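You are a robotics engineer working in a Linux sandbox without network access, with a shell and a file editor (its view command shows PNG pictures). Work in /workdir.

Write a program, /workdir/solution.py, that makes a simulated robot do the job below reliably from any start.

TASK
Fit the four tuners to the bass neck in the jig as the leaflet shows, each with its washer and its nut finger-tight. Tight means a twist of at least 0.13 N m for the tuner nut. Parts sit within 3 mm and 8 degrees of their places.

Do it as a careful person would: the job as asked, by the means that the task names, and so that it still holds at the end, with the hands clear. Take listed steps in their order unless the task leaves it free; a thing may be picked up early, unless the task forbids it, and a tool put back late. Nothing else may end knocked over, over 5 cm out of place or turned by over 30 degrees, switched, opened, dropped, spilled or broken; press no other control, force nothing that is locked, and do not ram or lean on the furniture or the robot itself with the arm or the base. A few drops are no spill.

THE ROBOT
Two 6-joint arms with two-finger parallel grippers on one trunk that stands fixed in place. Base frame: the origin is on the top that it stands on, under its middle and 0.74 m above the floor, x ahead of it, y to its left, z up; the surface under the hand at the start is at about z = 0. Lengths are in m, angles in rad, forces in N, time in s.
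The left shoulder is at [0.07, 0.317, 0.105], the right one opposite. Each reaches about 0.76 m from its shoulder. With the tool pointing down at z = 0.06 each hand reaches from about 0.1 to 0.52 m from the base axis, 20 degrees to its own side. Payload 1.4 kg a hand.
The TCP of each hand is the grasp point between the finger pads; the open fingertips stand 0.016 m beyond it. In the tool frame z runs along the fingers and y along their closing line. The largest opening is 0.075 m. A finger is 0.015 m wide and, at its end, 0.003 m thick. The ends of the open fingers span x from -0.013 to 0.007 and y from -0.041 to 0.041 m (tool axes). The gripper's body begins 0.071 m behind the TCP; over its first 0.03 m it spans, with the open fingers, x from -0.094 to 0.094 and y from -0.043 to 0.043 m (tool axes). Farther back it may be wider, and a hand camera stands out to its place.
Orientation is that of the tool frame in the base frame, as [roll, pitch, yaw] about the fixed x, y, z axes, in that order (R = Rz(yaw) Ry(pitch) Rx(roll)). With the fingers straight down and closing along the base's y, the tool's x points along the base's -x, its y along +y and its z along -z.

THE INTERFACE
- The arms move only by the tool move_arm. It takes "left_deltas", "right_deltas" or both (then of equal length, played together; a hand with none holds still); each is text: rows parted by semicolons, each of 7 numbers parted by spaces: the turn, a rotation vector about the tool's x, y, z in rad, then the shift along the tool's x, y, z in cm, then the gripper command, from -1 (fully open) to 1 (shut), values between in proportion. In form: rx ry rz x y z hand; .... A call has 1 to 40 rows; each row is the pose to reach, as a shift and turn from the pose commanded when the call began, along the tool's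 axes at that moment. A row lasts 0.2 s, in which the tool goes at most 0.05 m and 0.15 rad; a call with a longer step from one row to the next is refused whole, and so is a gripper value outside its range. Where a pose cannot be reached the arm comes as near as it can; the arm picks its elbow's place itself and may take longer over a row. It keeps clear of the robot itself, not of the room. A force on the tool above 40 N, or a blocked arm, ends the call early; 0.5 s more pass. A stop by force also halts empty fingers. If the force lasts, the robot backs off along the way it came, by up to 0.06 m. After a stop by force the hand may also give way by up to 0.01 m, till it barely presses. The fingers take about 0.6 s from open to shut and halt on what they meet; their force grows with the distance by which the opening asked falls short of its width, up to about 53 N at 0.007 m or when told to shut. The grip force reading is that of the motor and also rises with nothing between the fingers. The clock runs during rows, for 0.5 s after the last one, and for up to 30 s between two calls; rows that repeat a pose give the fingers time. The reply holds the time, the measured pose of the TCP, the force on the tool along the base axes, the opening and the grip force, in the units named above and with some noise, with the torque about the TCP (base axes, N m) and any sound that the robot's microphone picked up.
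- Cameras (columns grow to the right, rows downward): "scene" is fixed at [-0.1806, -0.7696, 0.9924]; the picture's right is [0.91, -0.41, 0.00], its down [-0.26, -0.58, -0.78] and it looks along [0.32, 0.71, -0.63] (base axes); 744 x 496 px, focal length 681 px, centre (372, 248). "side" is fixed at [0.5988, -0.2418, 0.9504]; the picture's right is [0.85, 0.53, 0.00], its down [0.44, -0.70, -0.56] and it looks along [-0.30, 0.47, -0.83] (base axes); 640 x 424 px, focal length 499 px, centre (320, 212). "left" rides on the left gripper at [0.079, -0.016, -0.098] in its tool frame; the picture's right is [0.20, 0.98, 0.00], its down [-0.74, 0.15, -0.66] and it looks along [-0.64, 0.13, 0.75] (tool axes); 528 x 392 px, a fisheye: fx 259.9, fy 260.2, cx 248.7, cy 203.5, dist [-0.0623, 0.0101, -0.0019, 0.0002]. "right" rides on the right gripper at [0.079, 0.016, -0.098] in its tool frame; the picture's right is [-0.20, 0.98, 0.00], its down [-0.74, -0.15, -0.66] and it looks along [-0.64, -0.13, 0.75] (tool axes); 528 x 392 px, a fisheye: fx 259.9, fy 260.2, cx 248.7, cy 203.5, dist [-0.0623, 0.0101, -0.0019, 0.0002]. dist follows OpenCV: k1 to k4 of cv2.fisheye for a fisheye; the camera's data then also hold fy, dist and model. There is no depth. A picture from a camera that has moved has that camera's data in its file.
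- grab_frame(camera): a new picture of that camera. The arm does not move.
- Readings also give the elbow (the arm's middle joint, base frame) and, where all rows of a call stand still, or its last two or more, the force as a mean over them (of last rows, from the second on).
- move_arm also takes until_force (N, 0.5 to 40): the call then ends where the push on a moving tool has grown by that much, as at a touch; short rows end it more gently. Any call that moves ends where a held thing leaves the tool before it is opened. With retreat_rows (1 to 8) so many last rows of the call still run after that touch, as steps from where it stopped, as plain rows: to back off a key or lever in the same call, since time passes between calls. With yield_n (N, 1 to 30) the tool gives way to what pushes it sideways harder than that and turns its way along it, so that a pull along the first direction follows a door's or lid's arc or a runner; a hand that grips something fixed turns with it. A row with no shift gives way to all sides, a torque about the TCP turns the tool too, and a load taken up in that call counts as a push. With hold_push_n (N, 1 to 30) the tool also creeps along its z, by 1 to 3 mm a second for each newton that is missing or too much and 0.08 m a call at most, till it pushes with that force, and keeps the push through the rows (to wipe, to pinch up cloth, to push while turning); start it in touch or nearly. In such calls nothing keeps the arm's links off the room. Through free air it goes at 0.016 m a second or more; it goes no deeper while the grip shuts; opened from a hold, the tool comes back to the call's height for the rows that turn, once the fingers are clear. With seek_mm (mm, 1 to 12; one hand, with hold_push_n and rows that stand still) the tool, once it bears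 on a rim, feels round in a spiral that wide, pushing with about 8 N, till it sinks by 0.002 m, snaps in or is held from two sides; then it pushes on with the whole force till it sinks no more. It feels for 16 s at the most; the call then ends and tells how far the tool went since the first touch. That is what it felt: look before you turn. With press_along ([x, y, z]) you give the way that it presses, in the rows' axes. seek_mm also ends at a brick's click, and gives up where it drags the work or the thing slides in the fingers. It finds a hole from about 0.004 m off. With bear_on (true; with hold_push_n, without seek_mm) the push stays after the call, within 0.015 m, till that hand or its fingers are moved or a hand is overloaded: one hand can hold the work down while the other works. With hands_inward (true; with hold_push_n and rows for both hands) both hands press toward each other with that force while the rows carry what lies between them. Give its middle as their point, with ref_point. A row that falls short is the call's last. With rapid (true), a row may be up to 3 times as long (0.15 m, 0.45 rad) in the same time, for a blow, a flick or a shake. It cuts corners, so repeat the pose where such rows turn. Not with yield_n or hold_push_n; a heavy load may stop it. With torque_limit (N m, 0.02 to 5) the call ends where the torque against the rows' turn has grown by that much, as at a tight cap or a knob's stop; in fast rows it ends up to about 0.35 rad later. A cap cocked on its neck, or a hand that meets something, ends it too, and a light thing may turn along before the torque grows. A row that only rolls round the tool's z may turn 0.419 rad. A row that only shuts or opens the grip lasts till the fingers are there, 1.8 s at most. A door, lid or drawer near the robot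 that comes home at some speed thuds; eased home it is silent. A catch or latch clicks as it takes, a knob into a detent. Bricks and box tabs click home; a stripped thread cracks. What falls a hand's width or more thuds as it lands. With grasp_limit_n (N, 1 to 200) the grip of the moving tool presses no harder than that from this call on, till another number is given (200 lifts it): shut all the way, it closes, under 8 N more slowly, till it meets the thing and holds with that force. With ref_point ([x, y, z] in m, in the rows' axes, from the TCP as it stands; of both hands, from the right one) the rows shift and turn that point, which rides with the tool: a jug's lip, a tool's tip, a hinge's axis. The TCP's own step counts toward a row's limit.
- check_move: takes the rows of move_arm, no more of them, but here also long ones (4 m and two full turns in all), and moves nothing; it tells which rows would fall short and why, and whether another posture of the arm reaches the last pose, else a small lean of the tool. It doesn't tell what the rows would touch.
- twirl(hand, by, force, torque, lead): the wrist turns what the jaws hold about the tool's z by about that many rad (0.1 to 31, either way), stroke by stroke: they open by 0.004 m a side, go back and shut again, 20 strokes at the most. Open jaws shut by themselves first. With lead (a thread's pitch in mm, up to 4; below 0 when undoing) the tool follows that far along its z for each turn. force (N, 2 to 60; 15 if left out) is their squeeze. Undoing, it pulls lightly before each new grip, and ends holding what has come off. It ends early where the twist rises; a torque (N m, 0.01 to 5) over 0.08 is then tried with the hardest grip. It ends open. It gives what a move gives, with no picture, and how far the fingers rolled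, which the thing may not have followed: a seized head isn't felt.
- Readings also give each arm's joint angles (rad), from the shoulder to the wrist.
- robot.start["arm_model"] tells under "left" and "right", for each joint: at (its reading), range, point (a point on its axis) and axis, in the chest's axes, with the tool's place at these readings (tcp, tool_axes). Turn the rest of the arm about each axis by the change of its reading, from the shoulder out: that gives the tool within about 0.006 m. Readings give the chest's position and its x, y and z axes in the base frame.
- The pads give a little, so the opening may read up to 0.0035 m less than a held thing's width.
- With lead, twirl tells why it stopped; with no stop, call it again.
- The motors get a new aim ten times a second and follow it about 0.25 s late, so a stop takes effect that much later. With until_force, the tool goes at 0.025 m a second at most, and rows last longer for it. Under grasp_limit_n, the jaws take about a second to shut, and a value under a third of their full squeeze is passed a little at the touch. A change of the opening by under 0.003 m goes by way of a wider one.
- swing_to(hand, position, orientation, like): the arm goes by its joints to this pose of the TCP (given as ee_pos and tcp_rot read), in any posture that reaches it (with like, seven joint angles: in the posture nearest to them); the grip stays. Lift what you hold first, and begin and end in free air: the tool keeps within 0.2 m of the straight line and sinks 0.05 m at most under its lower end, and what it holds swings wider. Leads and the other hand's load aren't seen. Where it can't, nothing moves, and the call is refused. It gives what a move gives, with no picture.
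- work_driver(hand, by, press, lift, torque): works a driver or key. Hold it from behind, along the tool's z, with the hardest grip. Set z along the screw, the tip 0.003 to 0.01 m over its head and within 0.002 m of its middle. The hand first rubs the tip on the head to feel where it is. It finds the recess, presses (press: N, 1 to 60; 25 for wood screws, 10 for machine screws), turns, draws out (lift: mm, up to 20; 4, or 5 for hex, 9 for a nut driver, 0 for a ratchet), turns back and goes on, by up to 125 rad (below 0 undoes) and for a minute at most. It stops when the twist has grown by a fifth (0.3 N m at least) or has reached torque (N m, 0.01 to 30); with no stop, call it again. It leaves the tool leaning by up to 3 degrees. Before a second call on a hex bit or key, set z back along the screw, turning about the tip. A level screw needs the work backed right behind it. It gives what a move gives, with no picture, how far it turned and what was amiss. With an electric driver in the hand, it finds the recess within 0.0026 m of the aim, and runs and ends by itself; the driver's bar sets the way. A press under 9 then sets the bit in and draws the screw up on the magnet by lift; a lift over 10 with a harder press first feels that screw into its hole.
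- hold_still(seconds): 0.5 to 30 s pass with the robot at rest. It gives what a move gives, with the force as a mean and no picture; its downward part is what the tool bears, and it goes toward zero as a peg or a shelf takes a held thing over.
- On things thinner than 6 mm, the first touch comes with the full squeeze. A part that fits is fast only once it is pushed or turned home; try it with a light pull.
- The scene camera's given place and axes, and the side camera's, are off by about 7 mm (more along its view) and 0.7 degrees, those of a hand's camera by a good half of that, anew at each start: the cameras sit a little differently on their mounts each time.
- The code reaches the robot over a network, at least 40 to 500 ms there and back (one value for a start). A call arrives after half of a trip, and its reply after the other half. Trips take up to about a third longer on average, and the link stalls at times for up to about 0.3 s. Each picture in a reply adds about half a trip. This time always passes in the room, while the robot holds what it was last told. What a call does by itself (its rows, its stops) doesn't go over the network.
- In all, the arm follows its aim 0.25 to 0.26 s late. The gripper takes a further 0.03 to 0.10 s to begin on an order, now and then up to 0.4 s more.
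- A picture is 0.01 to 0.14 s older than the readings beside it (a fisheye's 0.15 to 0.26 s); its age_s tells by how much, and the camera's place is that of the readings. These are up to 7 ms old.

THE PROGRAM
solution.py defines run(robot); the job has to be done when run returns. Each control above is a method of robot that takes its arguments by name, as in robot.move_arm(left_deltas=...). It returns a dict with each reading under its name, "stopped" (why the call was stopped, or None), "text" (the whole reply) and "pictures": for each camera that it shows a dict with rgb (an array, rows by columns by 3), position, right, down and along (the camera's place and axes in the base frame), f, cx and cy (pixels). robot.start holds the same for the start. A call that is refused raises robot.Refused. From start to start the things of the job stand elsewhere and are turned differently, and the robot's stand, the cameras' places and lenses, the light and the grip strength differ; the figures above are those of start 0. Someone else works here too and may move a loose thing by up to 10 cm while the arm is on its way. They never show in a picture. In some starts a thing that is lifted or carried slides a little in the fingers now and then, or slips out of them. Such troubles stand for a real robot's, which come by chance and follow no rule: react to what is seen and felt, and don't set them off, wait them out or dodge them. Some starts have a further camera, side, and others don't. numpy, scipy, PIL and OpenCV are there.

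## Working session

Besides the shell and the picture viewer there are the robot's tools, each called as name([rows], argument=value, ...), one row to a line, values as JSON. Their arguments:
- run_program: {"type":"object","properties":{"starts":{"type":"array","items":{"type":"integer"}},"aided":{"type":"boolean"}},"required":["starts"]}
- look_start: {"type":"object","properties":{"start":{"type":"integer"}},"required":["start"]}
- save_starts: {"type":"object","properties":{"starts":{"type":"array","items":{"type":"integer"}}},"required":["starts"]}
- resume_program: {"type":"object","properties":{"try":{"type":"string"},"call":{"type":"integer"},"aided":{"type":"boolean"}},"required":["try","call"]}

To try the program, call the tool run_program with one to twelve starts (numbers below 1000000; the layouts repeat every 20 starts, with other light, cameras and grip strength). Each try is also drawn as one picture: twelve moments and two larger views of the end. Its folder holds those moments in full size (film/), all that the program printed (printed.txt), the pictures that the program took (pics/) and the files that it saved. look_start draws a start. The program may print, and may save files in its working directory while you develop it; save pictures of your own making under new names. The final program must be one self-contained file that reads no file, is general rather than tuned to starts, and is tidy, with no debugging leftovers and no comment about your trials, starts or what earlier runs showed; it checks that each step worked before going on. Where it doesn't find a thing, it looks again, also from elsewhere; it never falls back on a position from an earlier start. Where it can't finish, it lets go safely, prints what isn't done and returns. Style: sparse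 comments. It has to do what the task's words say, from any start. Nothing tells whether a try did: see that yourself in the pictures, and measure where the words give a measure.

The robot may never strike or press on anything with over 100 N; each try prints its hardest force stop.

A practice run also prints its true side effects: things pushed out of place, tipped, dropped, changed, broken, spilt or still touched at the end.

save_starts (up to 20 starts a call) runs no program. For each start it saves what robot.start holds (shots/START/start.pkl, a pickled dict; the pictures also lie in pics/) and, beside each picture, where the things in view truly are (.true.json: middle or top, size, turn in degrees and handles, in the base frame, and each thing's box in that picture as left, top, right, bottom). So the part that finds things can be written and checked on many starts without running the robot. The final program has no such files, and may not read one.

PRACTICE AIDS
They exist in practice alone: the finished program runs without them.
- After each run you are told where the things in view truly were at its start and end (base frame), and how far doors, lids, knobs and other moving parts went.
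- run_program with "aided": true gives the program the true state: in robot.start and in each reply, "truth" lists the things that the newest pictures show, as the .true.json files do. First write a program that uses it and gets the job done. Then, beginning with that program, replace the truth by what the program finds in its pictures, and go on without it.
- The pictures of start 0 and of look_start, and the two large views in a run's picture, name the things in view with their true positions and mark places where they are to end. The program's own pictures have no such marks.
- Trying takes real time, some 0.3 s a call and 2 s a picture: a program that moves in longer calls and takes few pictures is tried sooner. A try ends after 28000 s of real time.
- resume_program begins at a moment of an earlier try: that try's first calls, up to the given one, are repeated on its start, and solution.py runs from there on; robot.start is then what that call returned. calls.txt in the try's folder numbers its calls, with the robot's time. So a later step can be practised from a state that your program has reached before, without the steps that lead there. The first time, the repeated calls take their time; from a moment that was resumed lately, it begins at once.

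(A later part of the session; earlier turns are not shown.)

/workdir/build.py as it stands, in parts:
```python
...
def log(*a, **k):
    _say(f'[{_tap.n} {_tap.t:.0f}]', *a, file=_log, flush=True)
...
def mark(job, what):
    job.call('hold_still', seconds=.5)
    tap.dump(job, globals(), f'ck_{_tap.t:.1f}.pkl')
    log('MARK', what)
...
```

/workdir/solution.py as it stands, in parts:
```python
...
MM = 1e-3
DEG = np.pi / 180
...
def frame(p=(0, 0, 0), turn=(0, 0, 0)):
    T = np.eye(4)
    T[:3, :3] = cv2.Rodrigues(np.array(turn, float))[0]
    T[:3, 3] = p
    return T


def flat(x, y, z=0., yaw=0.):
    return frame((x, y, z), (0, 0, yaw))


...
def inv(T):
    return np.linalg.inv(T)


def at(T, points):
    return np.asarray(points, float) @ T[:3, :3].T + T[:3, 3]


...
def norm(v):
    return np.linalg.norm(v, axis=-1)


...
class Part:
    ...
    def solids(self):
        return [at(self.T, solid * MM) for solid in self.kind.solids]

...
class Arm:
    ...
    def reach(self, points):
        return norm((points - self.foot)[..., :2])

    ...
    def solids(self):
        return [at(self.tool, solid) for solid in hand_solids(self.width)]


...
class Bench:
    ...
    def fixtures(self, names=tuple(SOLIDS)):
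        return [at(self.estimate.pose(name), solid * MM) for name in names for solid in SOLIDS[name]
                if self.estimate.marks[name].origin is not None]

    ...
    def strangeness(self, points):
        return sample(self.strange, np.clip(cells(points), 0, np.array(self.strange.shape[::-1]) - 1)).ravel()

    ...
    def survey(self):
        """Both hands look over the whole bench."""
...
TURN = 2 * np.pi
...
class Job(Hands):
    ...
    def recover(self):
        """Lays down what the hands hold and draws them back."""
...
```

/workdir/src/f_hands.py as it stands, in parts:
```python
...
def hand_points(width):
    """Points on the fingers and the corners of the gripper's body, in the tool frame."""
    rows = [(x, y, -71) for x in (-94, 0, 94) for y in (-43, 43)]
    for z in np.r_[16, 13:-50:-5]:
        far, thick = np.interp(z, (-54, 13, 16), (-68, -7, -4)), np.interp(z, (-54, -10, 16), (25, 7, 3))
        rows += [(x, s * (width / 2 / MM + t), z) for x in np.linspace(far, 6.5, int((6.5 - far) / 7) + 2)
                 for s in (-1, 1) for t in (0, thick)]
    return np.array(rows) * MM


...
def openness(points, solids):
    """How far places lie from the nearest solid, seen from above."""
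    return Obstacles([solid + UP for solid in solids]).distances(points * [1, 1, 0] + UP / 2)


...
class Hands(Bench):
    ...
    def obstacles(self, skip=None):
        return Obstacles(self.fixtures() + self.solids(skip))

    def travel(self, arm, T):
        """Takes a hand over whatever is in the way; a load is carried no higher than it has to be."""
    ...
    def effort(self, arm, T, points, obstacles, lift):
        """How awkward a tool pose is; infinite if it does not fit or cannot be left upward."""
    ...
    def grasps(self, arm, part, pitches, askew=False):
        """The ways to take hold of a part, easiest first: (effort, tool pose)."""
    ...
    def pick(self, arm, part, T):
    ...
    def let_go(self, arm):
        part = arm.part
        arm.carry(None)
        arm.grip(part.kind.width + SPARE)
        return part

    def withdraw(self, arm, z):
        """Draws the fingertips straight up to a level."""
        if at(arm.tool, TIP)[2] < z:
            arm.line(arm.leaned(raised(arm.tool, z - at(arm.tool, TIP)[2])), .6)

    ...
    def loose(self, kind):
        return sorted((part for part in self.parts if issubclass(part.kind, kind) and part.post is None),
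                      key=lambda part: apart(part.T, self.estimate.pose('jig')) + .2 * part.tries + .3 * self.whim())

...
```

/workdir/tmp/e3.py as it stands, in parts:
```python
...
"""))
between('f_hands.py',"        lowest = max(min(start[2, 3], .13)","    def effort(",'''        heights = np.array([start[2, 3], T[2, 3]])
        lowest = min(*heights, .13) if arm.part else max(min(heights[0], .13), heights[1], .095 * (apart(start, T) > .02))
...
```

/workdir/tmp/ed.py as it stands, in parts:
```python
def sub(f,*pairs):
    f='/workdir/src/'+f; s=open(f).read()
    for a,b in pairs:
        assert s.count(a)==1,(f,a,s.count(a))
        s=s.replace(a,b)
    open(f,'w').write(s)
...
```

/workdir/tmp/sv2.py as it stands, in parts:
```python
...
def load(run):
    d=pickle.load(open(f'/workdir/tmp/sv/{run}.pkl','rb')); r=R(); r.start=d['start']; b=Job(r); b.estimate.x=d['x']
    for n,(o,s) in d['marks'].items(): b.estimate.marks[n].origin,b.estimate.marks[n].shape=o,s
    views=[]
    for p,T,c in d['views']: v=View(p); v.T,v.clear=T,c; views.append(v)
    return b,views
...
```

```bash
cd /workdir; export OMP_NUM_THREADS=1 OPENBLAS_NUM_THREADS=1; cat > tmp/e4.py <<'E'
import sys; sys.path.insert(0,'/workdir/tmp')
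from ed import *
sub('f_hands.py',
('''    """Points on the fingers and the corners of the gripper's body, in the tool frame."""
    rows = [(x, y, -71) for x in (-94, 0, 94) for y in (-43, 43)]
''','''    """Points on the fingers, the gripper's body and the camera, in the tool frame."""
    rows = [(x, y, -71) for x in (-94, -60, 30, 60, 94) for y in (-43, -14, 14, 43)] + [(110, 0, -90)]
'''))
E
python tmp/e4.py; python build.py; ls tmp/sv | tr '\n' ' '; (python tmp/sv2.py $(ls tmp/sv | sed 's/.pkl//' | awk 'NR%2==0') > tmp/o1.txt &  python tmp/sv2.py $(ls tmp/sv | sed 's/.pkl//' | awk 'NR%2==1') > tmp/o2.txt; wait); cat tmp/o1.txt tmp/o2.txt | cut -c1-200
cat > tmp/hook_drop.py <<'E'

_work = Job.work
def work(self):
    import os
    if not hasattr(self, 'dropped'):
        self.dropped = True
        st = int(os.getcwd().split('start')[-1]); rng = np.random.default_rng(st)
        self.survey(); done = []
        for n, part in enumerate(self.loose(Tuner)[:3]):
            try:
                opts = sorted(((e, arm, T) for arm in self.arms for e, T in self.grasps(arm, part, [0])[:1]), key=lambda o: o[0])
                if not opts: continue
                e, arm, T = opts[0]
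                self.pick(arm, part, T)
                for _ in range(3000):
                    if n == 2:
                        p = at(self.jig, (rng.choice([-1, 1]) * rng.uniform(.008, .035), rng.uniform(.1, .36), .035)); tilt = 0
                    else:
                        p = np.array([rng.uniform(.13, .42), rng.uniform(-.15, .35), rng.uniform(.04, .07)]); tilt = rng.uniform(.85, 1.15)
                        if openness(p[None], self.fixtures() + self.solids(part))[0] < .045 or self.strangeness(p[None])[0] > -.06: continue
                    if any(norm((p - d)[:2]) < .12 for d in done) or arm.reach(p) > .45: continue
                    a = rng.uniform(0, TURN)
                    P = flat(*p, rng.uniform(0, TURN)) @ frame(turn=(tilt * np.cos(a), tilt * np.sin(a), 0))
                    if self.effort(arm, P @ inv(arm.hold), hand_points(.03), self.obstacles(part), .03) < 4.5: break
                log('DROP', p / MM, tilt / DEG)
                self.travel(arm, P @ inv(arm.hold))
                self.let_go(arm); self.withdraw(arm, .12); self.parts.remove(part); done.append(p)
                self.parts.append(Part(Tuner, flat(*p[:2]))); self.parts[-1].fake = True
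            except Trouble as t:
                log('hook trouble', t); self.recover()
        self.parts = [p for p in self.parts if not hasattr(p, 'fake')]
        self.hints += done
        mark(self, 'drops')
    try: _work(self)
    except KeyboardInterrupt: log('STOPPED EARLY')
Job.work = work
def fit_neck(self): raise KeyboardInterrupt
Job.fit_neck = fit_neck
E
python build.py dev; cat tmp/hook_drop.py >> solution.py
```

```text
019_start28.pkl 019_start29.pkl 019_start30.pkl 019_start31.pkl 019_start32.pkl 019_start33.pkl 019_start34.pkl 019_start35.pkl 019_start36.pkl 019_start37.pkl 019_start38.pkl 019_start39.pkl 021_start40.pkl 021_start41.pkl 021_start42.pkl 021_start43.pkl 021_start44.pkl 021_start45.pkl 021_start46.pkl 021_start47.pkl 021_start48.pkl 021_start50.pkl 021_start52.pkl 021_start59.pkl 019_start29 20s [20.4, 26.1, 24.7, 21.7] MISS nut [282.5 -50.    9. ] z0.009
019_start31 21s [24.2, 24.0, 27.2, 25.6]
019_start33 18s [24.6, 21.1, 26.5, 26.4]
019_start35 15s [22.7, 24.1, 22.1, 22.1]
019_start37 14s [24.2, 21.6, 26.3, 24.3]
019_start39 16s [26.6, 24.8, 25.9, 25.3]
021_start41 19s [26.6, 25.4, 20.9, 27.3] MISS nut [302.1 113.4  10. ] z0.01
021_start43 18s [26.0, 24.3, 26.7, 25.9] MISS nut [277.3 135.7  10. ] z0.01
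021_start45 21s [24.9, 25.2, 25.2, 21.9]
021_start47 21s [25.4, 25.6, 22.2, 23.2]
021_start50 15s [25.7, 26.6, 23.3, 23.2]
021_start59 21s [24.2, 24.6, 23.4, 24.2] MISS nut [382.   34.6   8. ] z0.008
019_start28 22s [22.3, 25.0, 25.1, 19.8]
019_start30 14s [23.5, 21.0, 25.0, 23.9]
019_start32 18s [22.6, 24.4, 24.3, 24.5]
019_start34 16s [23.8, 25.6, 26.0, 20.8]
019_start36 17s [23.6, 24.5, 24.9, 18.1]
019_start38 20s [23.8, 23.8, 25.0, 23.7]
021_start40 18s [17.2, 26.5, 26.1, 25.8]
021_start42 21s [25.1, 22.9, 26.4, 24.9]
021_start44 20s [24.9, 22.4, 24.4, 25.2]
021_start46 20s [23.6, 25.7, 22.6, 24.6]
021_start48 17s [22.1, 24.4, 26.6, 21.8]
021_start52 16s [22.5, 25.8, 24.9, 25.6]
```

run_program(starts=[1,2,3,5,7,8])

```text
start 1: the program ran to its end; ended at 886 s after 389 calls; force stops 0; side effects: none; picture: runs/026_start1/film.png
truly, at the start (base frame, m): bass neck middle [0.483, 0.046, 0.016], turned -90.0 degrees; bass tuner middle [0.38, 0.342, 0.027], turned 8.0 degrees; tuner washer middle [0.335, 0.106, 0.016], turned 86.0 degrees; bass tuner middle [0.357, 0.253, 0.027], turned -95.0 degrees; tuner washer middle [0.333, 0.067, 0.016], turned 86.0 degrees; bass tuner middle [0.385, 0.169, 0.027], turned -89.0 degrees; tuner washer middle [0.33, 0.027, 0.016], turned 86.0 degrees; bass tuner middle [0.265, 0.308, 0.027], turned 105.0 degrees; tuner washer middle [0.328, -0.013, 0.016], turned 86.0 degrees; tuner nut middle [0.363, -0.133, 0.004], turned 28.0 degrees; tuner nut middle [0.282, 0.094, 0.01], turned -1.0 degrees; tuner nut middle [0.276, 0.144, 0.014], turned 148.0 degrees; tuner nut middle [0.179, 0.039, 0.004], turned -105.0 degrees; scrap tray middle [0.392, -0.395, 0.016], turned -90.0 degrees; blown tube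 middle [0.247, -0.405, 0.052], turned -90.0 degrees; tube rest middle [0.247, -0.405, 0.01], turned -90.0 degrees
truly, at the end (base frame, m): bass neck middle [0.483, 0.046, 0.016], turned -90.0 degrees; bass tuner middle [0.301, -0.138, 0.039], turned -90.0 degrees; tuner washer middle [0.335, 0.106, 0.016], turned 86.0 degrees; bass tuner middle [0.161, 0.02, 0.03], turned -163.0 degrees; tuner washer middle [0.333, 0.067, 0.016], turned 86.0 degrees; bass tuner middle [0.213, -0.148, 0.039], turned 90.0 degrees; tuner washer middle [0.33, 0.027, 0.016], turned 86.0 degrees; bass tuner middle [0.301, -0.196, 0.039], turned -90.0 degrees; tuner washer middle [0.328, -0.013, 0.016], turned 86.0 degrees; tuner nut middle [0.363, -0.133, 0.004], turned 28.0 degrees; tuner nut middle [0.292, 0.094, 0.004], turned 3.0 degrees; tuner nut middle [0.281, 0.146, 0.011], turned 131.0 degrees; tuner nut middle [0.179, 0.039, 0.004], turned -105.0 degrees; blown tube middle [0.247, -0.405, 0.052], turned -90.0 degrees; scrap tray middle [0.392, -0.395, 0.016], turned -90.0 degrees; tube rest middle [0.247, -0.405, 0.01], turned -90.0 degrees

start 2: the program ran to its end; ended at 649 s after 252 calls; force stops 0; side effects: none; picture: runs/026_start2/film.png
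truly, at the start (base frame, m): bass neck middle [0.469, 0.037, 0.016], turned -91.0 degrees; bass tuner middle [0.157, 0.224, 0.027], turned 80.0 degrees; tuner washer middle [0.338, 0.089, 0.016], turned 94.0 degrees; bass tuner middle [0.365, 0.287, 0.027], turned -113.0 degrees; tuner washer middle [0.341, 0.049, 0.016], turned 94.0 degrees; bass tuner middle [0.411, 0.384, 0.027], turned 50.0 degrees; tuner washer middle [0.343, 0.009, 0.016], turned 94.0 degrees; bass tuner middle [0.34, 0.192, 0.027], turned 140.0 degrees; tuner washer middle [0.346, -0.031, 0.016], turned 94.0 degrees; tuner nut middle [0.371, -0.088, 0.004], turned -52.0 degrees; tuner nut middle [0.378, -0.146, 0.004], turned 105.0 degrees; tuner nut middle [0.29, 0.007, 0.004], turned -113.0 degrees; tuner nut middle [0.247, -0.051, 0.014], turned -167.0 degrees; scrap tray middle [0.392, -0.395, 0.016], turned -90.0 degrees; blown tube middle [0.247, -0.405, 0.052], turned -90.0 degrees; tube rest middle [0.247, -0.405, 0.01], turned -90.0 degrees
truly, at the end (base frame, m): bass neck middle [0.469, 0.037, 0.016], turned -91.0 degrees; bass tuner middle [0.213, -0.206, 0.039], turned 90.0 degrees; tuner washer middle [0.338, 0.089, 0.016], turned 94.0 degrees; bass tuner middle [0.301, -0.197, 0.039], turned -92.0 degrees; tuner washer middle [0.341, 0.049, 0.016], turned 94.0 degrees; bass tuner middle [0.213, -0.148, 0.039], turned 90.0 degrees; tuner washer middle [0.343, 0.009, 0.016], turned 94.0 degrees; bass tuner middle [0.301, -0.138, 0.039], turned -89.0 degrees; tuner washer middle [0.346, -0.031, 0.016], turned 94.0 degrees; tuner nut middle [0.371, -0.088, 0.004], turned -52.0 degrees; tuner nut middle [0.378, -0.146, 0.004], turned 105.0 degrees; tuner nut middle [0.178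, 0.014, 0.004], turned -44.0 degrees; tuner nut middle [0.175, -0.047, 0.004], turned -144.0 degrees; peg board middle [0.361, 0.031, 0.01], turned -86.0 degrees; blown tube middle [0.247, -0.405, 0.052], turned -90.0 degrees; tube rest middle [0.247, -0.405, 0.01], turned -90.0 degrees

start 3: the program ran to its end; ended at 544 s after 247 calls; force stops 0; side effects: none; picture: runs/026_start3/film.png
truly, at the start (base frame, m): bass neck middle [0.471, 0.014, 0.016], turned -89.0 degrees; bass tuner middle [0.197, 0.366, 0.027], turned 38.0 degrees; tuner washer middle [0.338, 0.075, 0.016], turned 90.0 degrees; bass tuner middle [0.366, 0.262, 0.027], turned -71.0 degrees; tuner washer middle [0.338, 0.035, 0.016], turned 90.0 degrees; bass tuner middle [0.344, 0.376, 0.027], turned 154.0 degrees; tuner washer middle [0.338, -0.005, 0.016], turned 90.0 degrees; bass tuner middle [0.365, 0.137, 0.027], turned -90.0 degrees; tuner washer middle [0.338, -0.045, 0.016], turned 90.0 degrees; tuner nut middle [0.287, 0.115, 0.01], turned 82.0 degrees; tuner nut middle [0.372, -0.099, 0.004], turned -121.0 degrees; tuner nut middle [0.285, 0.004, 0.009], turned 35.0 degrees; tuner nut middle [0.358, 0.187, 0.004], turned -63.0 degrees; scrap tray middle [0.392, -0.395, 0.016], turned -90.0 degrees; blown tube middle [0.247, -0.405, 0.052], turned -90.0 degrees; tube rest middle [0.247, -0.405, 0.01], turned -90.0 degrees
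truly, at the end (base frame, m): bass neck middle [0.471, 0.014, 0.016], turned -89.0 degrees; bass tuner middle [0.211, -0.207, 0.043], turned 87.0 degrees; tuner washer middle [0.338, 0.075, 0.016], turned 90.0 degrees; bass tuner middle [0.213, -0.148, 0.039], turned 90.0 degrees; tuner washer middle [0.338, 0.035, 0.016], turned 90.0 degrees; bass tuner middle [0.301, -0.196, 0.039], turned -91.0 degrees; tuner washer middle [0.338, -0.005, 0.016], turned 90.0 degrees; bass tuner middle [0.301, -0.137, 0.039], turned -88.0 degrees; tuner washer middle [0.338, -0.045, 0.016], turned 90.0 degrees; tuner nut middle [0.145, 0.06, 0.004], turned 169.0 degrees; tuner nut middle [0.372, -0.099, 0.004], turned -121.0 degrees; tuner nut middle [0.175, 0.01, 0.004], turned 110.0 degrees; tuner nut middle [0.358, 0.187, 0.004], turned -63.0 degrees; peg board middle [0.357, 0.015, 0.01], turned -90.0 degrees; blown tube middle [0.247, -0.405, 0.052], turned -90.0 degrees; tube rest middle [0.247, -0.405, 0.01], turned -90.0 degrees

start 5: the program ran to its end; ended at 746 s after 272 calls; force stops 0; side effects: none; picture: runs/026_start5/film.png
truly, at the start (base frame, m): bass neck middle [0.478, 0.0, 0.016], turned -90.0 degrees; bass tuner middle [0.398, 0.365, 0.027], turned -123.0 degrees; tuner washer middle [0.334, 0.079, 0.016], turned 94.0 degrees; bass tuner middle [0.361, 0.244, 0.027], turned 90.0 degrees; tuner washer middle [0.337, 0.039, 0.016], turned 94.0 degrees; bass tuner middle [0.282, 0.32, 0.027], turned -136.0 degrees; tuner washer middle [0.34, -0.001, 0.016], turned 94.0 degrees; bass tuner middle [0.368, 0.142, 0.027], turned -89.0 degrees; tuner washer middle [0.343, -0.04, 0.016], turned 94.0 degrees; tuner nut middle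 [0.366, -0.113, 0.004], turned -74.0 degrees; tuner nut middle [0.295, 0.044, 0.004], turned 52.0 degrees; tuner nut middle [0.391, 0.048, 0.012], turned 161.0 degrees; tuner nut middle [0.309, 0.197, 0.004], turned 85.0 degrees; scrap tray middle [0.392, -0.395, 0.016], turned -90.0 degrees; blown tube middle [0.247, -0.405, 0.052], turned -90.0 degrees; tube rest middle [0.247, -0.405, 0.01], turned -90.0 degrees
truly, at the end (base frame, m): bass neck middle [0.478, 0.0, 0.016], turned -90.0 degrees; bass tuner middle [0.212, -0.206, 0.039], turned 90.0 degrees; tuner washer middle [0.334, 0.079, 0.016], turned 94.0 degrees; bass tuner middle [0.244, 0.052, 0.016], turned -85.0 degrees; tuner washer middle [0.337, 0.039, 0.016], turned 94.0 degrees; bass tuner middle [0.213, -0.148, 0.039], turned 90.0 degrees; tuner washer middle [0.34, -0.001, 0.016], turned 94.0 degrees; bass tuner middle [0.301, -0.138, 0.039], turned -90.0 degrees; tuner washer middle [0.343, -0.04, 0.016], turned 94.0 degrees; tuner nut middle [0.366, -0.113, 0.004], turned -74.0 degrees; tuner nut middle [0.295, 0.044, 0.004], turned 52.0 degrees; tuner nut middle [0.391, 0.048, 0.012], turned 161.0 degrees; tuner nut middle [0.309, 0.197, 0.004], turned 85.0 degrees; blown tube middle [0.247, -0.405, 0.052], turned -90.0 degrees; scrap tray middle [0.392, -0.395, 0.016], turned -90.0 degrees; tube rest middle [0.247, -0.405, 0.01], turned -90.0 degrees

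start 7: the program ran to its end; ended at 737 s after 295 calls; force stops 0; side effects: none; picture: runs/026_start7/film.png
truly, at the start (base frame, m): bass neck middle [0.466, -0.03, 0.016], turned -89.0 degrees; bass tuner middle [0.407, 0.374, 0.027], turned 24.0 degrees; tuner washer middle [0.338, 0.075, 0.016], turned 90.0 degrees; bass tuner middle [0.352, 0.239, 0.027], turned -99.0 degrees; tuner washer middle [0.338, 0.035, 0.016], turned 90.0 degrees; bass tuner middle [0.355, 0.171, 0.027], turned -76.0 degrees; tuner washer middle [0.338, -0.005, 0.016], turned 90.0 degrees; bass tuner middle [0.311, 0.351, 0.027], turned 159.0 degrees; tuner washer middle [0.338, -0.045, 0.016], turned 90.0 degrees; tuner nut middle [0.25, 0.149, 0.014], turned -68.0 degrees; tuner nut middle [0.237, 0.192, 0.014], turned 78.0 degrees; tuner nut middle [0.371, -0.11, 0.004], turned 42.0 degrees; tuner nut middle [0.29, -0.048, 0.004], turned 113.0 degrees; scrap tray middle [0.392, -0.395, 0.016], turned -90.0 degrees; blown tube middle [0.247, -0.405, 0.052], turned -90.0 degrees; tube rest middle [0.247, -0.405, 0.01], turned -90.0 degrees
truly, at the end (base frame, m): bass neck middle [0.466, -0.03, 0.016], turned -89.0 degrees; bass tuner middle [0.301, -0.138, 0.039], turned -90.0 degrees; tuner washer middle [0.338, 0.075, 0.016], turned 90.0 degrees; bass tuner middle [0.301, -0.196, 0.039], turned -90.0 degrees; tuner washer middle [0.338, 0.035, 0.016], turned 90.0 degrees; bass tuner middle [0.333, 0.195, 0.016], turned 150.0 degrees; tuner washer middle [0.338, -0.005, 0.016], turned 90.0 degrees; bass tuner middle [0.213, -0.148, 0.039], turned 90.0 degrees; tuner washer middle [0.338, -0.045, 0.016], turned 90.0 degrees; tuner nut middle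 [0.25, 0.149, 0.014], turned -68.0 degrees; tuner nut middle [0.237, 0.192, 0.014], turned 78.0 degrees; tuner nut middle [0.371, -0.11, 0.004], turned 42.0 degrees; tuner nut middle [0.29, -0.048, 0.004], turned 113.0 degrees; blown tube middle [0.247, -0.405, 0.052], turned -90.0 degrees; scrap tray middle [0.392, -0.395, 0.016], turned -90.0 degrees; tube rest middle [0.247, -0.405, 0.01], turned -90.0 degrees

start 8: the program ran to its end; ended at 511 s after 200 calls; force stops 0; side effects: none; picture: runs/026_start8/film.png
truly, at the start (base frame, m): bass neck middle [0.458, -0.018, 0.016], turned -90.0 degrees; bass tuner middle [0.353, 0.315, 0.027], turned -85.0 degrees; tuner washer middle [0.338, 0.125, 0.016], turned 90.0 degrees; bass tuner middle [0.499, 0.428, 0.027], turned -120.0 degrees; tuner washer middle [0.338, 0.085, 0.016], turned 90.0 degrees; bass tuner middle [0.18, 0.359, 0.027], turned 3.0 degrees; tuner washer middle [0.338, 0.045, 0.016], turned 90.0 degrees; bass tuner middle [0.363, 0.185, 0.027], turned -95.0 degrees; tuner washer middle [0.338, 0.005, 0.016], turned 90.0 degrees; tuner nut middle [0.384, 0.237, 0.004], turned -6.0 degrees; tuner nut middle [0.294, 0.163, 0.004], turned 96.0 degrees; tuner nut middle [0.291, 0.061, 0.004], turned -159.0 degrees; tuner nut middle [0.25, 0.098, 0.014], turned -117.0 degrees; scrap tray middle [0.392, -0.345, 0.016], turned -90.0 degrees; blown tube middle [0.247, -0.355, 0.052], turned -90.0 degrees; thumb nut middle [0.297, -0.454, 0.067], turned -90.0 degrees
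truly, at the end (base frame, m): bass neck middle [0.458, -0.018, 0.016], turned -90.0 degrees; bass tuner middle [0.213, -0.156, 0.039], turned 89.0 degrees; tuner washer middle [0.338, 0.125, 0.016], turned 90.0 degrees; bass tuner middle [0.213, -0.098, 0.039], turned 91.0 degrees; tuner washer middle [0.338, 0.085, 0.016], turned 90.0 degrees; bass tuner middle [0.301, -0.087, 0.039], turned -89.0 degrees; tuner washer middle [0.338, 0.045, 0.016], turned 90.0 degrees; bass tuner middle [0.301, -0.146, 0.039], turned -89.0 degrees; tuner washer middle [0.338, 0.005, 0.016], turned 90.0 degrees; tuner nut middle [0.384, 0.237, 0.004], turned -6.0 degrees; tuner nut middle [0.128, 0.106, 0.004], turned 27.0 degrees; tuner nut middle [0.174, 0.073, 0.004], turned -73.0 degrees; tuner nut middle [0.182, 0.02, 0.004], turned -133.0 degrees; peg board middle [0.357, 0.065, 0.01], turned -90.0 degrees; blown tube middle [0.247, -0.355, 0.052], turned -90.0 degrees; tube rest middle [0.247, -0.355, 0.01], turned -90.0 degrees
```

```bash
cd /workdir; for s in 1 2 3 5 7 8; do echo "=== $s"; grep -E "Trouble|Not done|All four|Traceback|Error|rake |DROP|hook|STOPPED|shift [A-Za-z]*Tuner|MARK drops|parts| tuner [0-9]" runs/026_start$s/log.txt | sed 's/W\[[^]]*\] //g; s/ N\[[^]]*\]//g' | cut -c1-170 | head -42; done
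```

```text
=== 1
[34 64]  confirm tuner 0.85 [ 0.1 -0.2 -0.   0.   0.   0.1]
[36 68]  grip tuner 13.0 [-0.2  0.2  1.4] [0.8 0.  1.8]
[38 70] DROP [406.8 178.5  50.9] 57.58594555390015
[43 85]  confirm tuner 0.88 [ 0.8 -0.8 -0.   0.   0.  -0.1]
[45 88]  grip tuner 12.6 [ 0.6 -0.9  1.1] [0.2 0.5 1.6]
[47 90] DROP [190.4   2.6  51.5] 62.06170462104651
[52 106]  confirm tuner 0.88 [-0.8  0.5  0.  -0.  -0.  -0.1]
[54 110]  grip tuner 12.9 [-1.1 -1.3 -0.2] [-0.6 -0.4  1.6]
[56 111] DROP [310.  103.6  35. ] 0.0
[60 121] MARK drops
[154 342] parts T[395 172  27] T[316 102  27] F[179  51   9] T[482 331  27]
[157 350]  confirm tuner 0.6 [-2.7 -0.1  0.  -0.   0.   0.4]
[160 357]  grip tuner 12.6 [ 2.8 -1.2  0.9] [-0.3 -0.9  0.6]
[164 365] Trouble: a tuner sits oddly in the fingers.
[218 474] parts T[395 172  27] T[340 -71  27] F[179  51   9] T[482 331  27]
[221 482]  confirm tuner 0.86 [ 2.2  3.1 -0.  -0.   0.  -7. ]
[224 489]  grip tuner 12.5 [-0.3 -0.5  2. ] [-0.8 -1.1 -0. ]
[236 511] shift Tuner left 0.3 [395.3 172.5  -0. ] 0
[239 525]  confirm tuner 0.91 [-0.5 -0.1 -0.  -0.  -0.  -0. ]
[241 529]  grip tuner 12.7 [-0.6 -0.2  0.3] [-1.5  0.8  1.9]
[251 551]  confirm tuner 0.94 [ 0.2 -2.4 -0.   0.  -0.   0.5]
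[254 558]  grip tuner 12.7 [ 0.9 -0.1 -1.4] [ 0.1 -0.  -0. ]
[267 585] shift Tuner left 0.3 [481.5 330.9   0. ] 0
[270 597]  confirm tuner 0.82 [ 0.5 -0.3 -0.  -0.   0.  -0.3]
[272 601]  grip tuner 12.5 [0.8 1.2 2. ] [-0.1  0.3  1.2]
[282 623]  confirm tuner 0.91 [ 1.6 -0.5 -0.  -0.   0.   1.3]
[284 627]  grip tuner 12.7 [-0.4  0.   0.2] [0.2 1.5 0.9]
[296 650] Trouble: no tuner can be picked up.
[306 678] parts F[177  51   9]
[307 679] Trouble: no tuner can be picked up.
[315 700] parts F[177  51   9]
[316 701] Trouble: no tuner can be picked up.
[324 722] parts F[177  51   9]
[325 723] Trouble: no tuner can be picked up.
[333 746] parts F[179  50   9]
[334 747] Trouble: no tuner can be picked up.
[342 769] parts F[178  51   9]
[343 770] Trouble: no tuner can be picked up.
[351 791] parts F[177  51   9]
[352 792] Trouble: no tuner can be picked up.
[360 813] parts F[178  51   9]
[361 814] Trouble: no tuner can be picked up.
=== 2
[34 79]  confirm tuner 0.96 [ 0.1  0.9 -0.  -0.   0.  -0.3]
[36 84]  grip tuner 12.5 [-0.6 -1.4  1.4] [ 0.8 -0.7  3.2]
[38 86] DROP [410.6 191.5  51.7] 51.920047170502215
[43 99]  confirm tuner 0.78 [ 1.1 -0.1  0.   0.   0.   1.5]
[45 104]  grip tuner 12.6 [-1.   0.3 -0.1] [ 0.2 -0.6  2.1]
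[47 106] DROP [174.4  45.3  57.1] 65.21168581662346
[52 122]  confirm tuner 0.84 [-0.2 -0.2 -0.   0.   0.   0.5]
[54 127]  grip tuner 12.9 [-0.5 -0.6 -0.2] [-0.8  0.1  1.9]
[56 129] DROP [288.1 -28.4  35. ] 0.0
[60 140] MARK drops
[68 166] parts T[461 355  27] T[171  40  27] T[294 -34  27] T[413 182  27]
[70 171]  confirm tuner 0.67 [ 0.1  1.1 -0.  -0.   0.   2. ]
[74 186] Trouble: the fingers do not get down round a tuner.
[79 195]  confirm tuner 0.79 [ 0.4 -0.2  0.  -0.   0.  -1. ]
[81 200]  grip tuner 12.7 [0.6 0.1 1.2] [0.3 1.1 1.4]
[95 234]  confirm tuner 0.0 [-1.3  0.3  0.   0.  -0.  -2.4]
[96 234]  confirm tuner 0.0 [-1.3 -0.   0.   0.  -0.  -2.3]
[96 234] Trouble: a tuner is no longer where it was.
[105 265] parts T[461 355  27] T[413 182  27] F[302 -41  10]
[105 265] shift FallenTuner right 0.49 [277.2 -30.5  14.2] 0
[107 271]  confirm tuner 0.79 [0.  0.5 0.  0.  0.  0. ]
[109 276]  grip tuner 12.9 [1.  0.3 0.4] [0.3 0.3 1.8]
[124 314] parts T[461 355  27] T[413 182  27] F[189 -16  10]
[124 314] shift FallenTuner left 2.54 [168.2 -32.8  14.2] 35
[127 326]  confirm tuner 0.77 [ 3.   4.   0.  -0.  -0.  -4.3]
[129 331]  grip tuner 12.4 [-0.3  0.2  0.5] [ 0.1 -0.3  1.6]
[147 378] parts T[461 355  27] T[413 182  27] T[137 -31  27]
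[149 382]  confirm tuner 0.84 [ 0.   0.3  0.  -0.  -0.  -0.7]
[151 387]  grip tuner 12.8 [-1.3  0.6 -0.7] [-0.1 -0.4  1.8]
[163 416] shift Tuner left 0.3 [413.3 182.5  -0. ] 0
[166 430]  confirm tuner 0.75 [-0.3  0.6  0.   0.   0.  -0. ]
[168 436]  grip tuner 12.4 [1.  0.  0.8] [0.4 0.  2.3]
[178 462]  confirm tuner 0.91 [ 0.7 -0.7  0.   0.   0.   0.3]
[180 467]  grip tuner 12.3 [-0.2  0.5  1.4] [0.3 1.7 2.8]
[192 496] shift Tuner left 0.42 [461.1 355.1   0. ] 0
[195 509]  confirm tuner 0.93 [-0.1  0.5 -0.  -0.  -0.  -0.6]
[198 518]  grip tuner 12.3 [-0.3 -1.4  0.5] [-1.2 -0.2 -0.5]
[208 542]  confirm tuner 0.88 [-1.3 -0.1  0.   0.  -0.   0.6]
[210 547]  grip tuner 12.7 [1.1 0.1 1.2] [0.8 1.1 2.5]
[251 645]  tuner 3 0.94 [-0.3 -0.4  0.  -0.  -0.  -0.2]
[251 645]  tuner 1 0.8 [-0.1 -0.4  0.  -0.  -0.   1.5]
[251 645]  tuner 2 0.94 [ 0.1 -0.  -0.  -0.   0.   0.7]
=== 3
[34 64]  confirm tuner 0.89 [ 0.2  0.1 -0.   0.   0.  -0.3]
[36 67]  grip tuner 12.6 [ 0.5 -0.5  1.6] [ 0.7 -0.8  1.9]
[38 69] DROP [167.3   6.3  47. ] 65.43763908640456
[43 82]  confirm tuner 0.88 [-0.  -0.1 -0.  -0.   0.   0.6]
[45 86]  grip tuner 12.8 [ 0.8 -0.3  0.2] [1.1 0.2 1.8]
[47 87] DROP [339.6 297.2  47.6] 53.212536085887606
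[52 104]  confirm tuner 0.84 [-0.  -0.7 -0.  -0.   0.  -0.2]
[54 107]  grip tuner 12.8 [ 1.  -0.4 -0.3] [0.7 1.  1.5]
[56 109] DROP [229.3 157.2  35. ] 0.0
[60 116] MARK drops
[93 196] parts T[353 414  27] L[280  24   8] T[212 150  27] T[175   9  27] T[362 280  27] U[285 134   9]
[93 196] rake LeaningNut right 11.08 [280.4  24.5   8.4] [12.7 -5.9  0. ] [11, 11, 11, 11, 11, 11, 8, 3]
[109 240] parts T[353 414  27] T[212 150  27] T[175   9  27] T[362 280  27] U[285 134   9]
[109 240] rake UprightNut left 15.69 [284.9 134.4   9.1] [17.8 -2.4  0. ] [12, 12, 12, 12, 12, 12, 12, 12, 12, 12]
[123 272] parts T[353 414  27] T[212 150  27] T[175   9  27] T[362 280  27]
[126 281]  confirm tuner 0.8 [ 0.6  0.3 -0.   0.   0.  -0.4]
[128 285]  grip tuner 12.4 [ 0.3 -0.3  0.2] [-0.4 -0.4  1.6]
[142 312]  confirm tuner 0.84 [2.4 0.3 0.  0.  0.  3.9]
[145 320]  grip tuner 12.8 [ 0.1  0.7 -0.8] [-0.  -0.4 -0.3]
[157 342] shift Tuner left 0.3 [362.3 279.5   0. ] 0
[160 354]  confirm tuner 0.72 [ 0.   0.   0.   0.  -0.  -1.2]
[162 358]  grip tuner 12.6 [0.4 0.8 1.3] [1.1 0.3 2. ]
[173 382]  confirm tuner 0.89 [-0.5  0.1  0.   0.  -0.   0.6]
[175 385]  grip tuner 12.5 [-0.5  0.8  0.8] [0.2 0.7 2. ]
[188 410] shift Tuner left 1.04 [353.1 413.6   0. ] 5
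[191 423]  confirm tuner 0.88 [-0.6 -0.2  0.   0.  -0.   0.5]
[193 426]  grip tuner 12.9 [ 0.6 -1.2  1.6] [-0.4 -0.4  1.2]
[204 453]  confirm tuner 0.79 [ 0.5 -0.2 -0.  -0.  -0.   2. ]
[206 457]  grip tuner 12.5 [-1.5  1.1  0.4] [-0.   0.8  1.9]
[246 541]  tuner 0 0.93 [-0.3  0.3 -0.   0.   0.  -1. ]
[246 541]  tuner 1 0.66 [ 0.8  1.   0.   0.  -0.   0.5]
[246 541]  tuner 2 0.95 [-0.   0.2 -0.   0.   0.   1.1]
[246 541]  tuner 3 0.88 [ 0.1  0.7 -0.  -0.  -0.  -1. ]
[247 544] STOPPED EARLY
=== 5
[34 73]  confirm tuner 0.83 [-0.  -0.7 -0.   0.   0.   0.8]
[36 78]  grip tuner 12.9 [ 0.7  0.2 -0.4] [0.8 0.  1.7]
[38 80] DROP [364.3 183.4  54.7] 59.948069163007126
[43 95]  confirm tuner 0.9 [ 0.5  0.1 -0.  -0.   0.   1.6]
[45 99]  grip tuner 12.5 [0.8 0.3 0.4] [0.5 0.3 1.7]
[47 101] DROP [168.8  86.3  67.1] 53.15982634250919
[52 115]  confirm tuner 0.9 [ 0.2  0.3 -0.   0.  -0.  -1. ]
[54 119]  grip tuner 12.6 [ 0.  -1.1 -0.9] [-0.6 -0.   0.8]
[56 121] DROP [284.2 -39.   35. ] 0.0
[60 134] MARK drops
[68 162] parts T[367 394  27] T[294 -44  27] T[374 169  27] F[230  82  10]
[71 168]  confirm tuner 0.81 [ 0.8  0.6  0.   0.   0.  -1.4]
[73 173]  grip tuner 12.6 [-0.7  3.6  3. ] [0.1 0.7 2.3]
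[86 201] shift Tuner left 0.3 [373.8 168.6   0. ] 0
[89 215]  confirm tuner 0.87 [ 0.1 -0.4 -0.  -0.   0.   0.4]
[91 220]  grip tuner 12.7 [ 1.  -0.4  0.6] [-0.3  0.2  2.2]
[101 243]  confirm tuner 0.78 [-0.9  1.4 -0.  -0.   0.  -0.2]
[104 251]  grip tuner 12.7 [0.3 0.1 1.1] [-0.5 -1.4 -0.1]
[118 285] shift Tuner left 0.37 [366.8 393.6   0. ] 0
[121 299]  confirm tuner 0.85 [-0.3  0.7 -0.   0.   0.   0.5]
[123 303]  grip tuner 12.8 [ 0.7 -0.2  1.1] [ 0.1 -0.2  1.5]
[133 327]  confirm tuner 0.85 [-0.5 -1.5  0.   0.   0.   3.6]
[135 332]  grip tuner 12.8 [-0.7  0.8 -1.1] [-0.3 -0.7  0.2]
[148 362] Trouble: no tuner can be picked up.
[158 394] parts F[232  76  10] L[ 307 -192    8]
[159 395] rake LeaningNut right 26.17 [ 307.2 -192.3    8.3] [25.8  3.4  0. ] [17, 17, 17, 17, 17, 17, 17, 17, 17, 9, 3, 3]
[167 421] Trouble: no tuner can be picked up.
[177 455] parts F[232  77  10]
[178 457] Trouble: no tuner can be picked up.
[186 484] parts F[232  76  10]
[187 485] Trouble: no tuner can be picked up.
[195 510] parts F[232  76  10]
[196 512] Trouble: no tuner can be picked up.
[204 538] parts F[232  77  10]
[205 540] Trouble: no tuner can be picked up.
[213 564] parts F[232  76  10] L[ 307 -193    8]
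[214 565] rake LeaningNut right 28.37 [ 307.5 -193.2    8.3] [ 23.9 -10.2   0. ] [17, 17, 17, 17, 17, 17, 17, 17, 17, 17, 4, 3]
[222 590] Trouble: no tuner can be picked up.
[232 623] parts F[232  76  10] L[ 307 -193    8]
[233 624] rake LeaningNut right 27.55 [ 307.2 -193.1    8.4] [24.  -9.9  0. ] [17, 17, 17, 17, 17, 17, 17, 17, 17, 17, 9, 3]
[241 649] Trouble: no tuner can be picked up.
[251 682] parts F[232  76  10] L[ 307 -193    8]
=== 7
[34 72]  confirm tuner 0.87 [ 0.5  0.6 -0.  -0.   0.  -0.8]
[36 77]  grip tuner 12.7 [-0.6  0.3  0.8] [-0.5  0.9  1.6]
[38 78] DROP [386.4 170.8  57.1] 55.1693240538264
[43 93]  confirm tuner 0.84 [-0.2 -0.4 -0.   0.   0.   3.8]
[45 98]  grip tuner 12.6 [0.9 0.3 0.5] [ 0.1 -0.   1.7]
[47 100] DROP [381.5 296.5  44.8] 49.16039217502745
[52 114]  confirm tuner 0.91 [-0.1  0.8 -0.  -0.  -0.  -1.2]
[54 119]  grip tuner 12.4 [ 0.  -1.   0.9] [ 0.5 -0.3  0.7]
[56 120] DROP [220.4  44.5  35. ] 0.0
[60 131] MARK drops
[73 187] parts T[429 357  27] T[213  40  27] F[329 187  10] T[396 290  27]
[77 197]  confirm tuner 0.83 [ 0.1  0.1  0.   0.  -0.   0.8]
[80 206]  grip tuner 12.6 [-0.9  0.6  1.6] [-0.9 -1.7 -0.7]
[100 249] shift Tuner left 0.3 [395.7 290.   -0. ] 0
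[103 262]  confirm tuner 0.94 [-0.4  0.  -0.  -0.  -0.  -0.5]
[105 266]  grip tuner 12.6 [0.  0.4 1.4] [-0.5  0.   1.5]
[115 290]  confirm tuner 0.88 [ 0.  -0.1  0.   0.   0.   1.7]
[118 298]  grip tuner 12.7 [1.3 1.1 2.5] [0.2 1.8 1.3]
[146 367] Trouble: a tuner does not sink into its pocket.
[156 387]  confirm tuner 0.88 [ 0.8  0.7 -0.   0.   0.  -1.4]
[158 391]  grip tuner 12.7 [ 0.3 -0.4  1. ] [ 0.9 -0.3  2.2]
[170 416] shift Tuner left 0.3 [428.7 357.1  -0. ] 0
[173 430]  confirm tuner 0.84 [ 1.9  3.3  0.  -0.  -0.   2.3]
[176 438]  grip tuner 12.6 [ 1.2 -1.1  0.5] [-0.6  0.3  0.2]
[186 462]  confirm tuner 0.88 [-2.3 -1.7 -0.  -0.   0.   1.6]
[188 466]  grip tuner 12.9 [ 0.3 -0.  -1.5] [0.1 0.7 0.8]
[202 499] Trouble: no tuner can be picked up.
[212 526] parts F[330 188  10]
[213 528] Trouble: no tuner can be picked up.
[221 549] parts F[330 188  10]
[222 550] Trouble: no tuner can be picked up.
[230 571] parts F[329 187  10]
[231 572] Trouble: no tuner can be picked up.
[239 594] parts F[329 188  10]
[240 596] Trouble: no tuner can be picked up.
[248 617] parts F[330 188  10]
[249 618] Trouble: no tuner can be picked up.
[257 640] parts F[330 188  10]
[258 641] Trouble: no tuner can be picked up.
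[266 663] parts F[329 188  10]
[267 664] Trouble: no tuner can be picked up.
[275 686] parts F[329 187  10]
=== 8
[34 80]  confirm tuner 0.89 [-0.1 -1.  -0.   0.   0.   1. ]
[36 85]  grip tuner 12.6 [-0.3 -0.7  0.7] [0.5 0.4 1.3]
[38 87] DROP [161.   89.5  47.2] 53.12141382526666
[43 101]  confirm tuner 0.87 [ 0.2 -0.4 -0.   0.   0.   0.4]
[45 106]  grip tuner 13.0 [ 0.4 -0.7  0.8] [-0.7 -0.   1.4]
[47 108] DROP [ 136.4 -110.5   53.1] 49.040447069463134
[51 120] MARK drops
[59 146] parts T[142 346  27] T[442 472  27] T[ 124 -119   27] T[136  75  27]
[61 150]  confirm tuner 0.74 [-1.4  0.9  0.   0.  -0.   2.3]
[63 155]  grip tuner 12.5 [ 0.5 -0.7  0.5] [-0.1 -0.3  1.3]
[77 186]  confirm tuner 0.91 [-1.1  0.9  0.  -0.   0.   0.2]
[80 195]  grip tuner 12.5 [-0.6  0.1 -0.5] [-0.2 -0.9  0.1]
[92 222] shift Tuner left 0.64 [142.3 345.7   0. ] 5
[95 236]  confirm tuner 0.96 [ 0.2 -1.9 -0.  -0.  -0.  -0.3]
[97 241]  grip tuner 12.6 [-1.4  0.5 -0.3] [-0.5 -0.6  2.1]
[107 268]  confirm tuner 0.9 [-0.1 -0.3 -0.   0.  -0.   0.2]
[109 273]  grip tuner 12.7 [-0.1 -0.8 -0.7] [1.  2.1 0.8]
[123 307] shift Tuner left 1.73 [442.1 472.   -0. ] 15
[126 321]  confirm tuner 0.99 [ 1.1  0.6 -0.   0.  -0.  -0.2]
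[131 338]  grip tuner 12.8 [-0.3 -2.5 -1.7] [ 1.7 -0.1  0.4]
[142 366]  confirm tuner 0.9 [ 1.1 -0.3 -0.   0.  -0.   1.3]
[145 375]  grip tuner 12.7 [-1.6 -0.2 -0.1] [0.  0.2 0.5]
[199 507]  tuner 2 0.96 [-0.3  0.   0.  -0.  -0.   1.2]
[199 507]  tuner 3 0.98 [-0.2  0.2  0.   0.  -0.   0.7]
[199 507]  tuner 1 0.74 [-0.2  0.2  0.  -0.  -0.   0.1]
[199 507]  tuner 0 0.98 [-0.3 -0.4 -0.  -0.   0.   0.9]
[200 511] STOPPED EARLY
```

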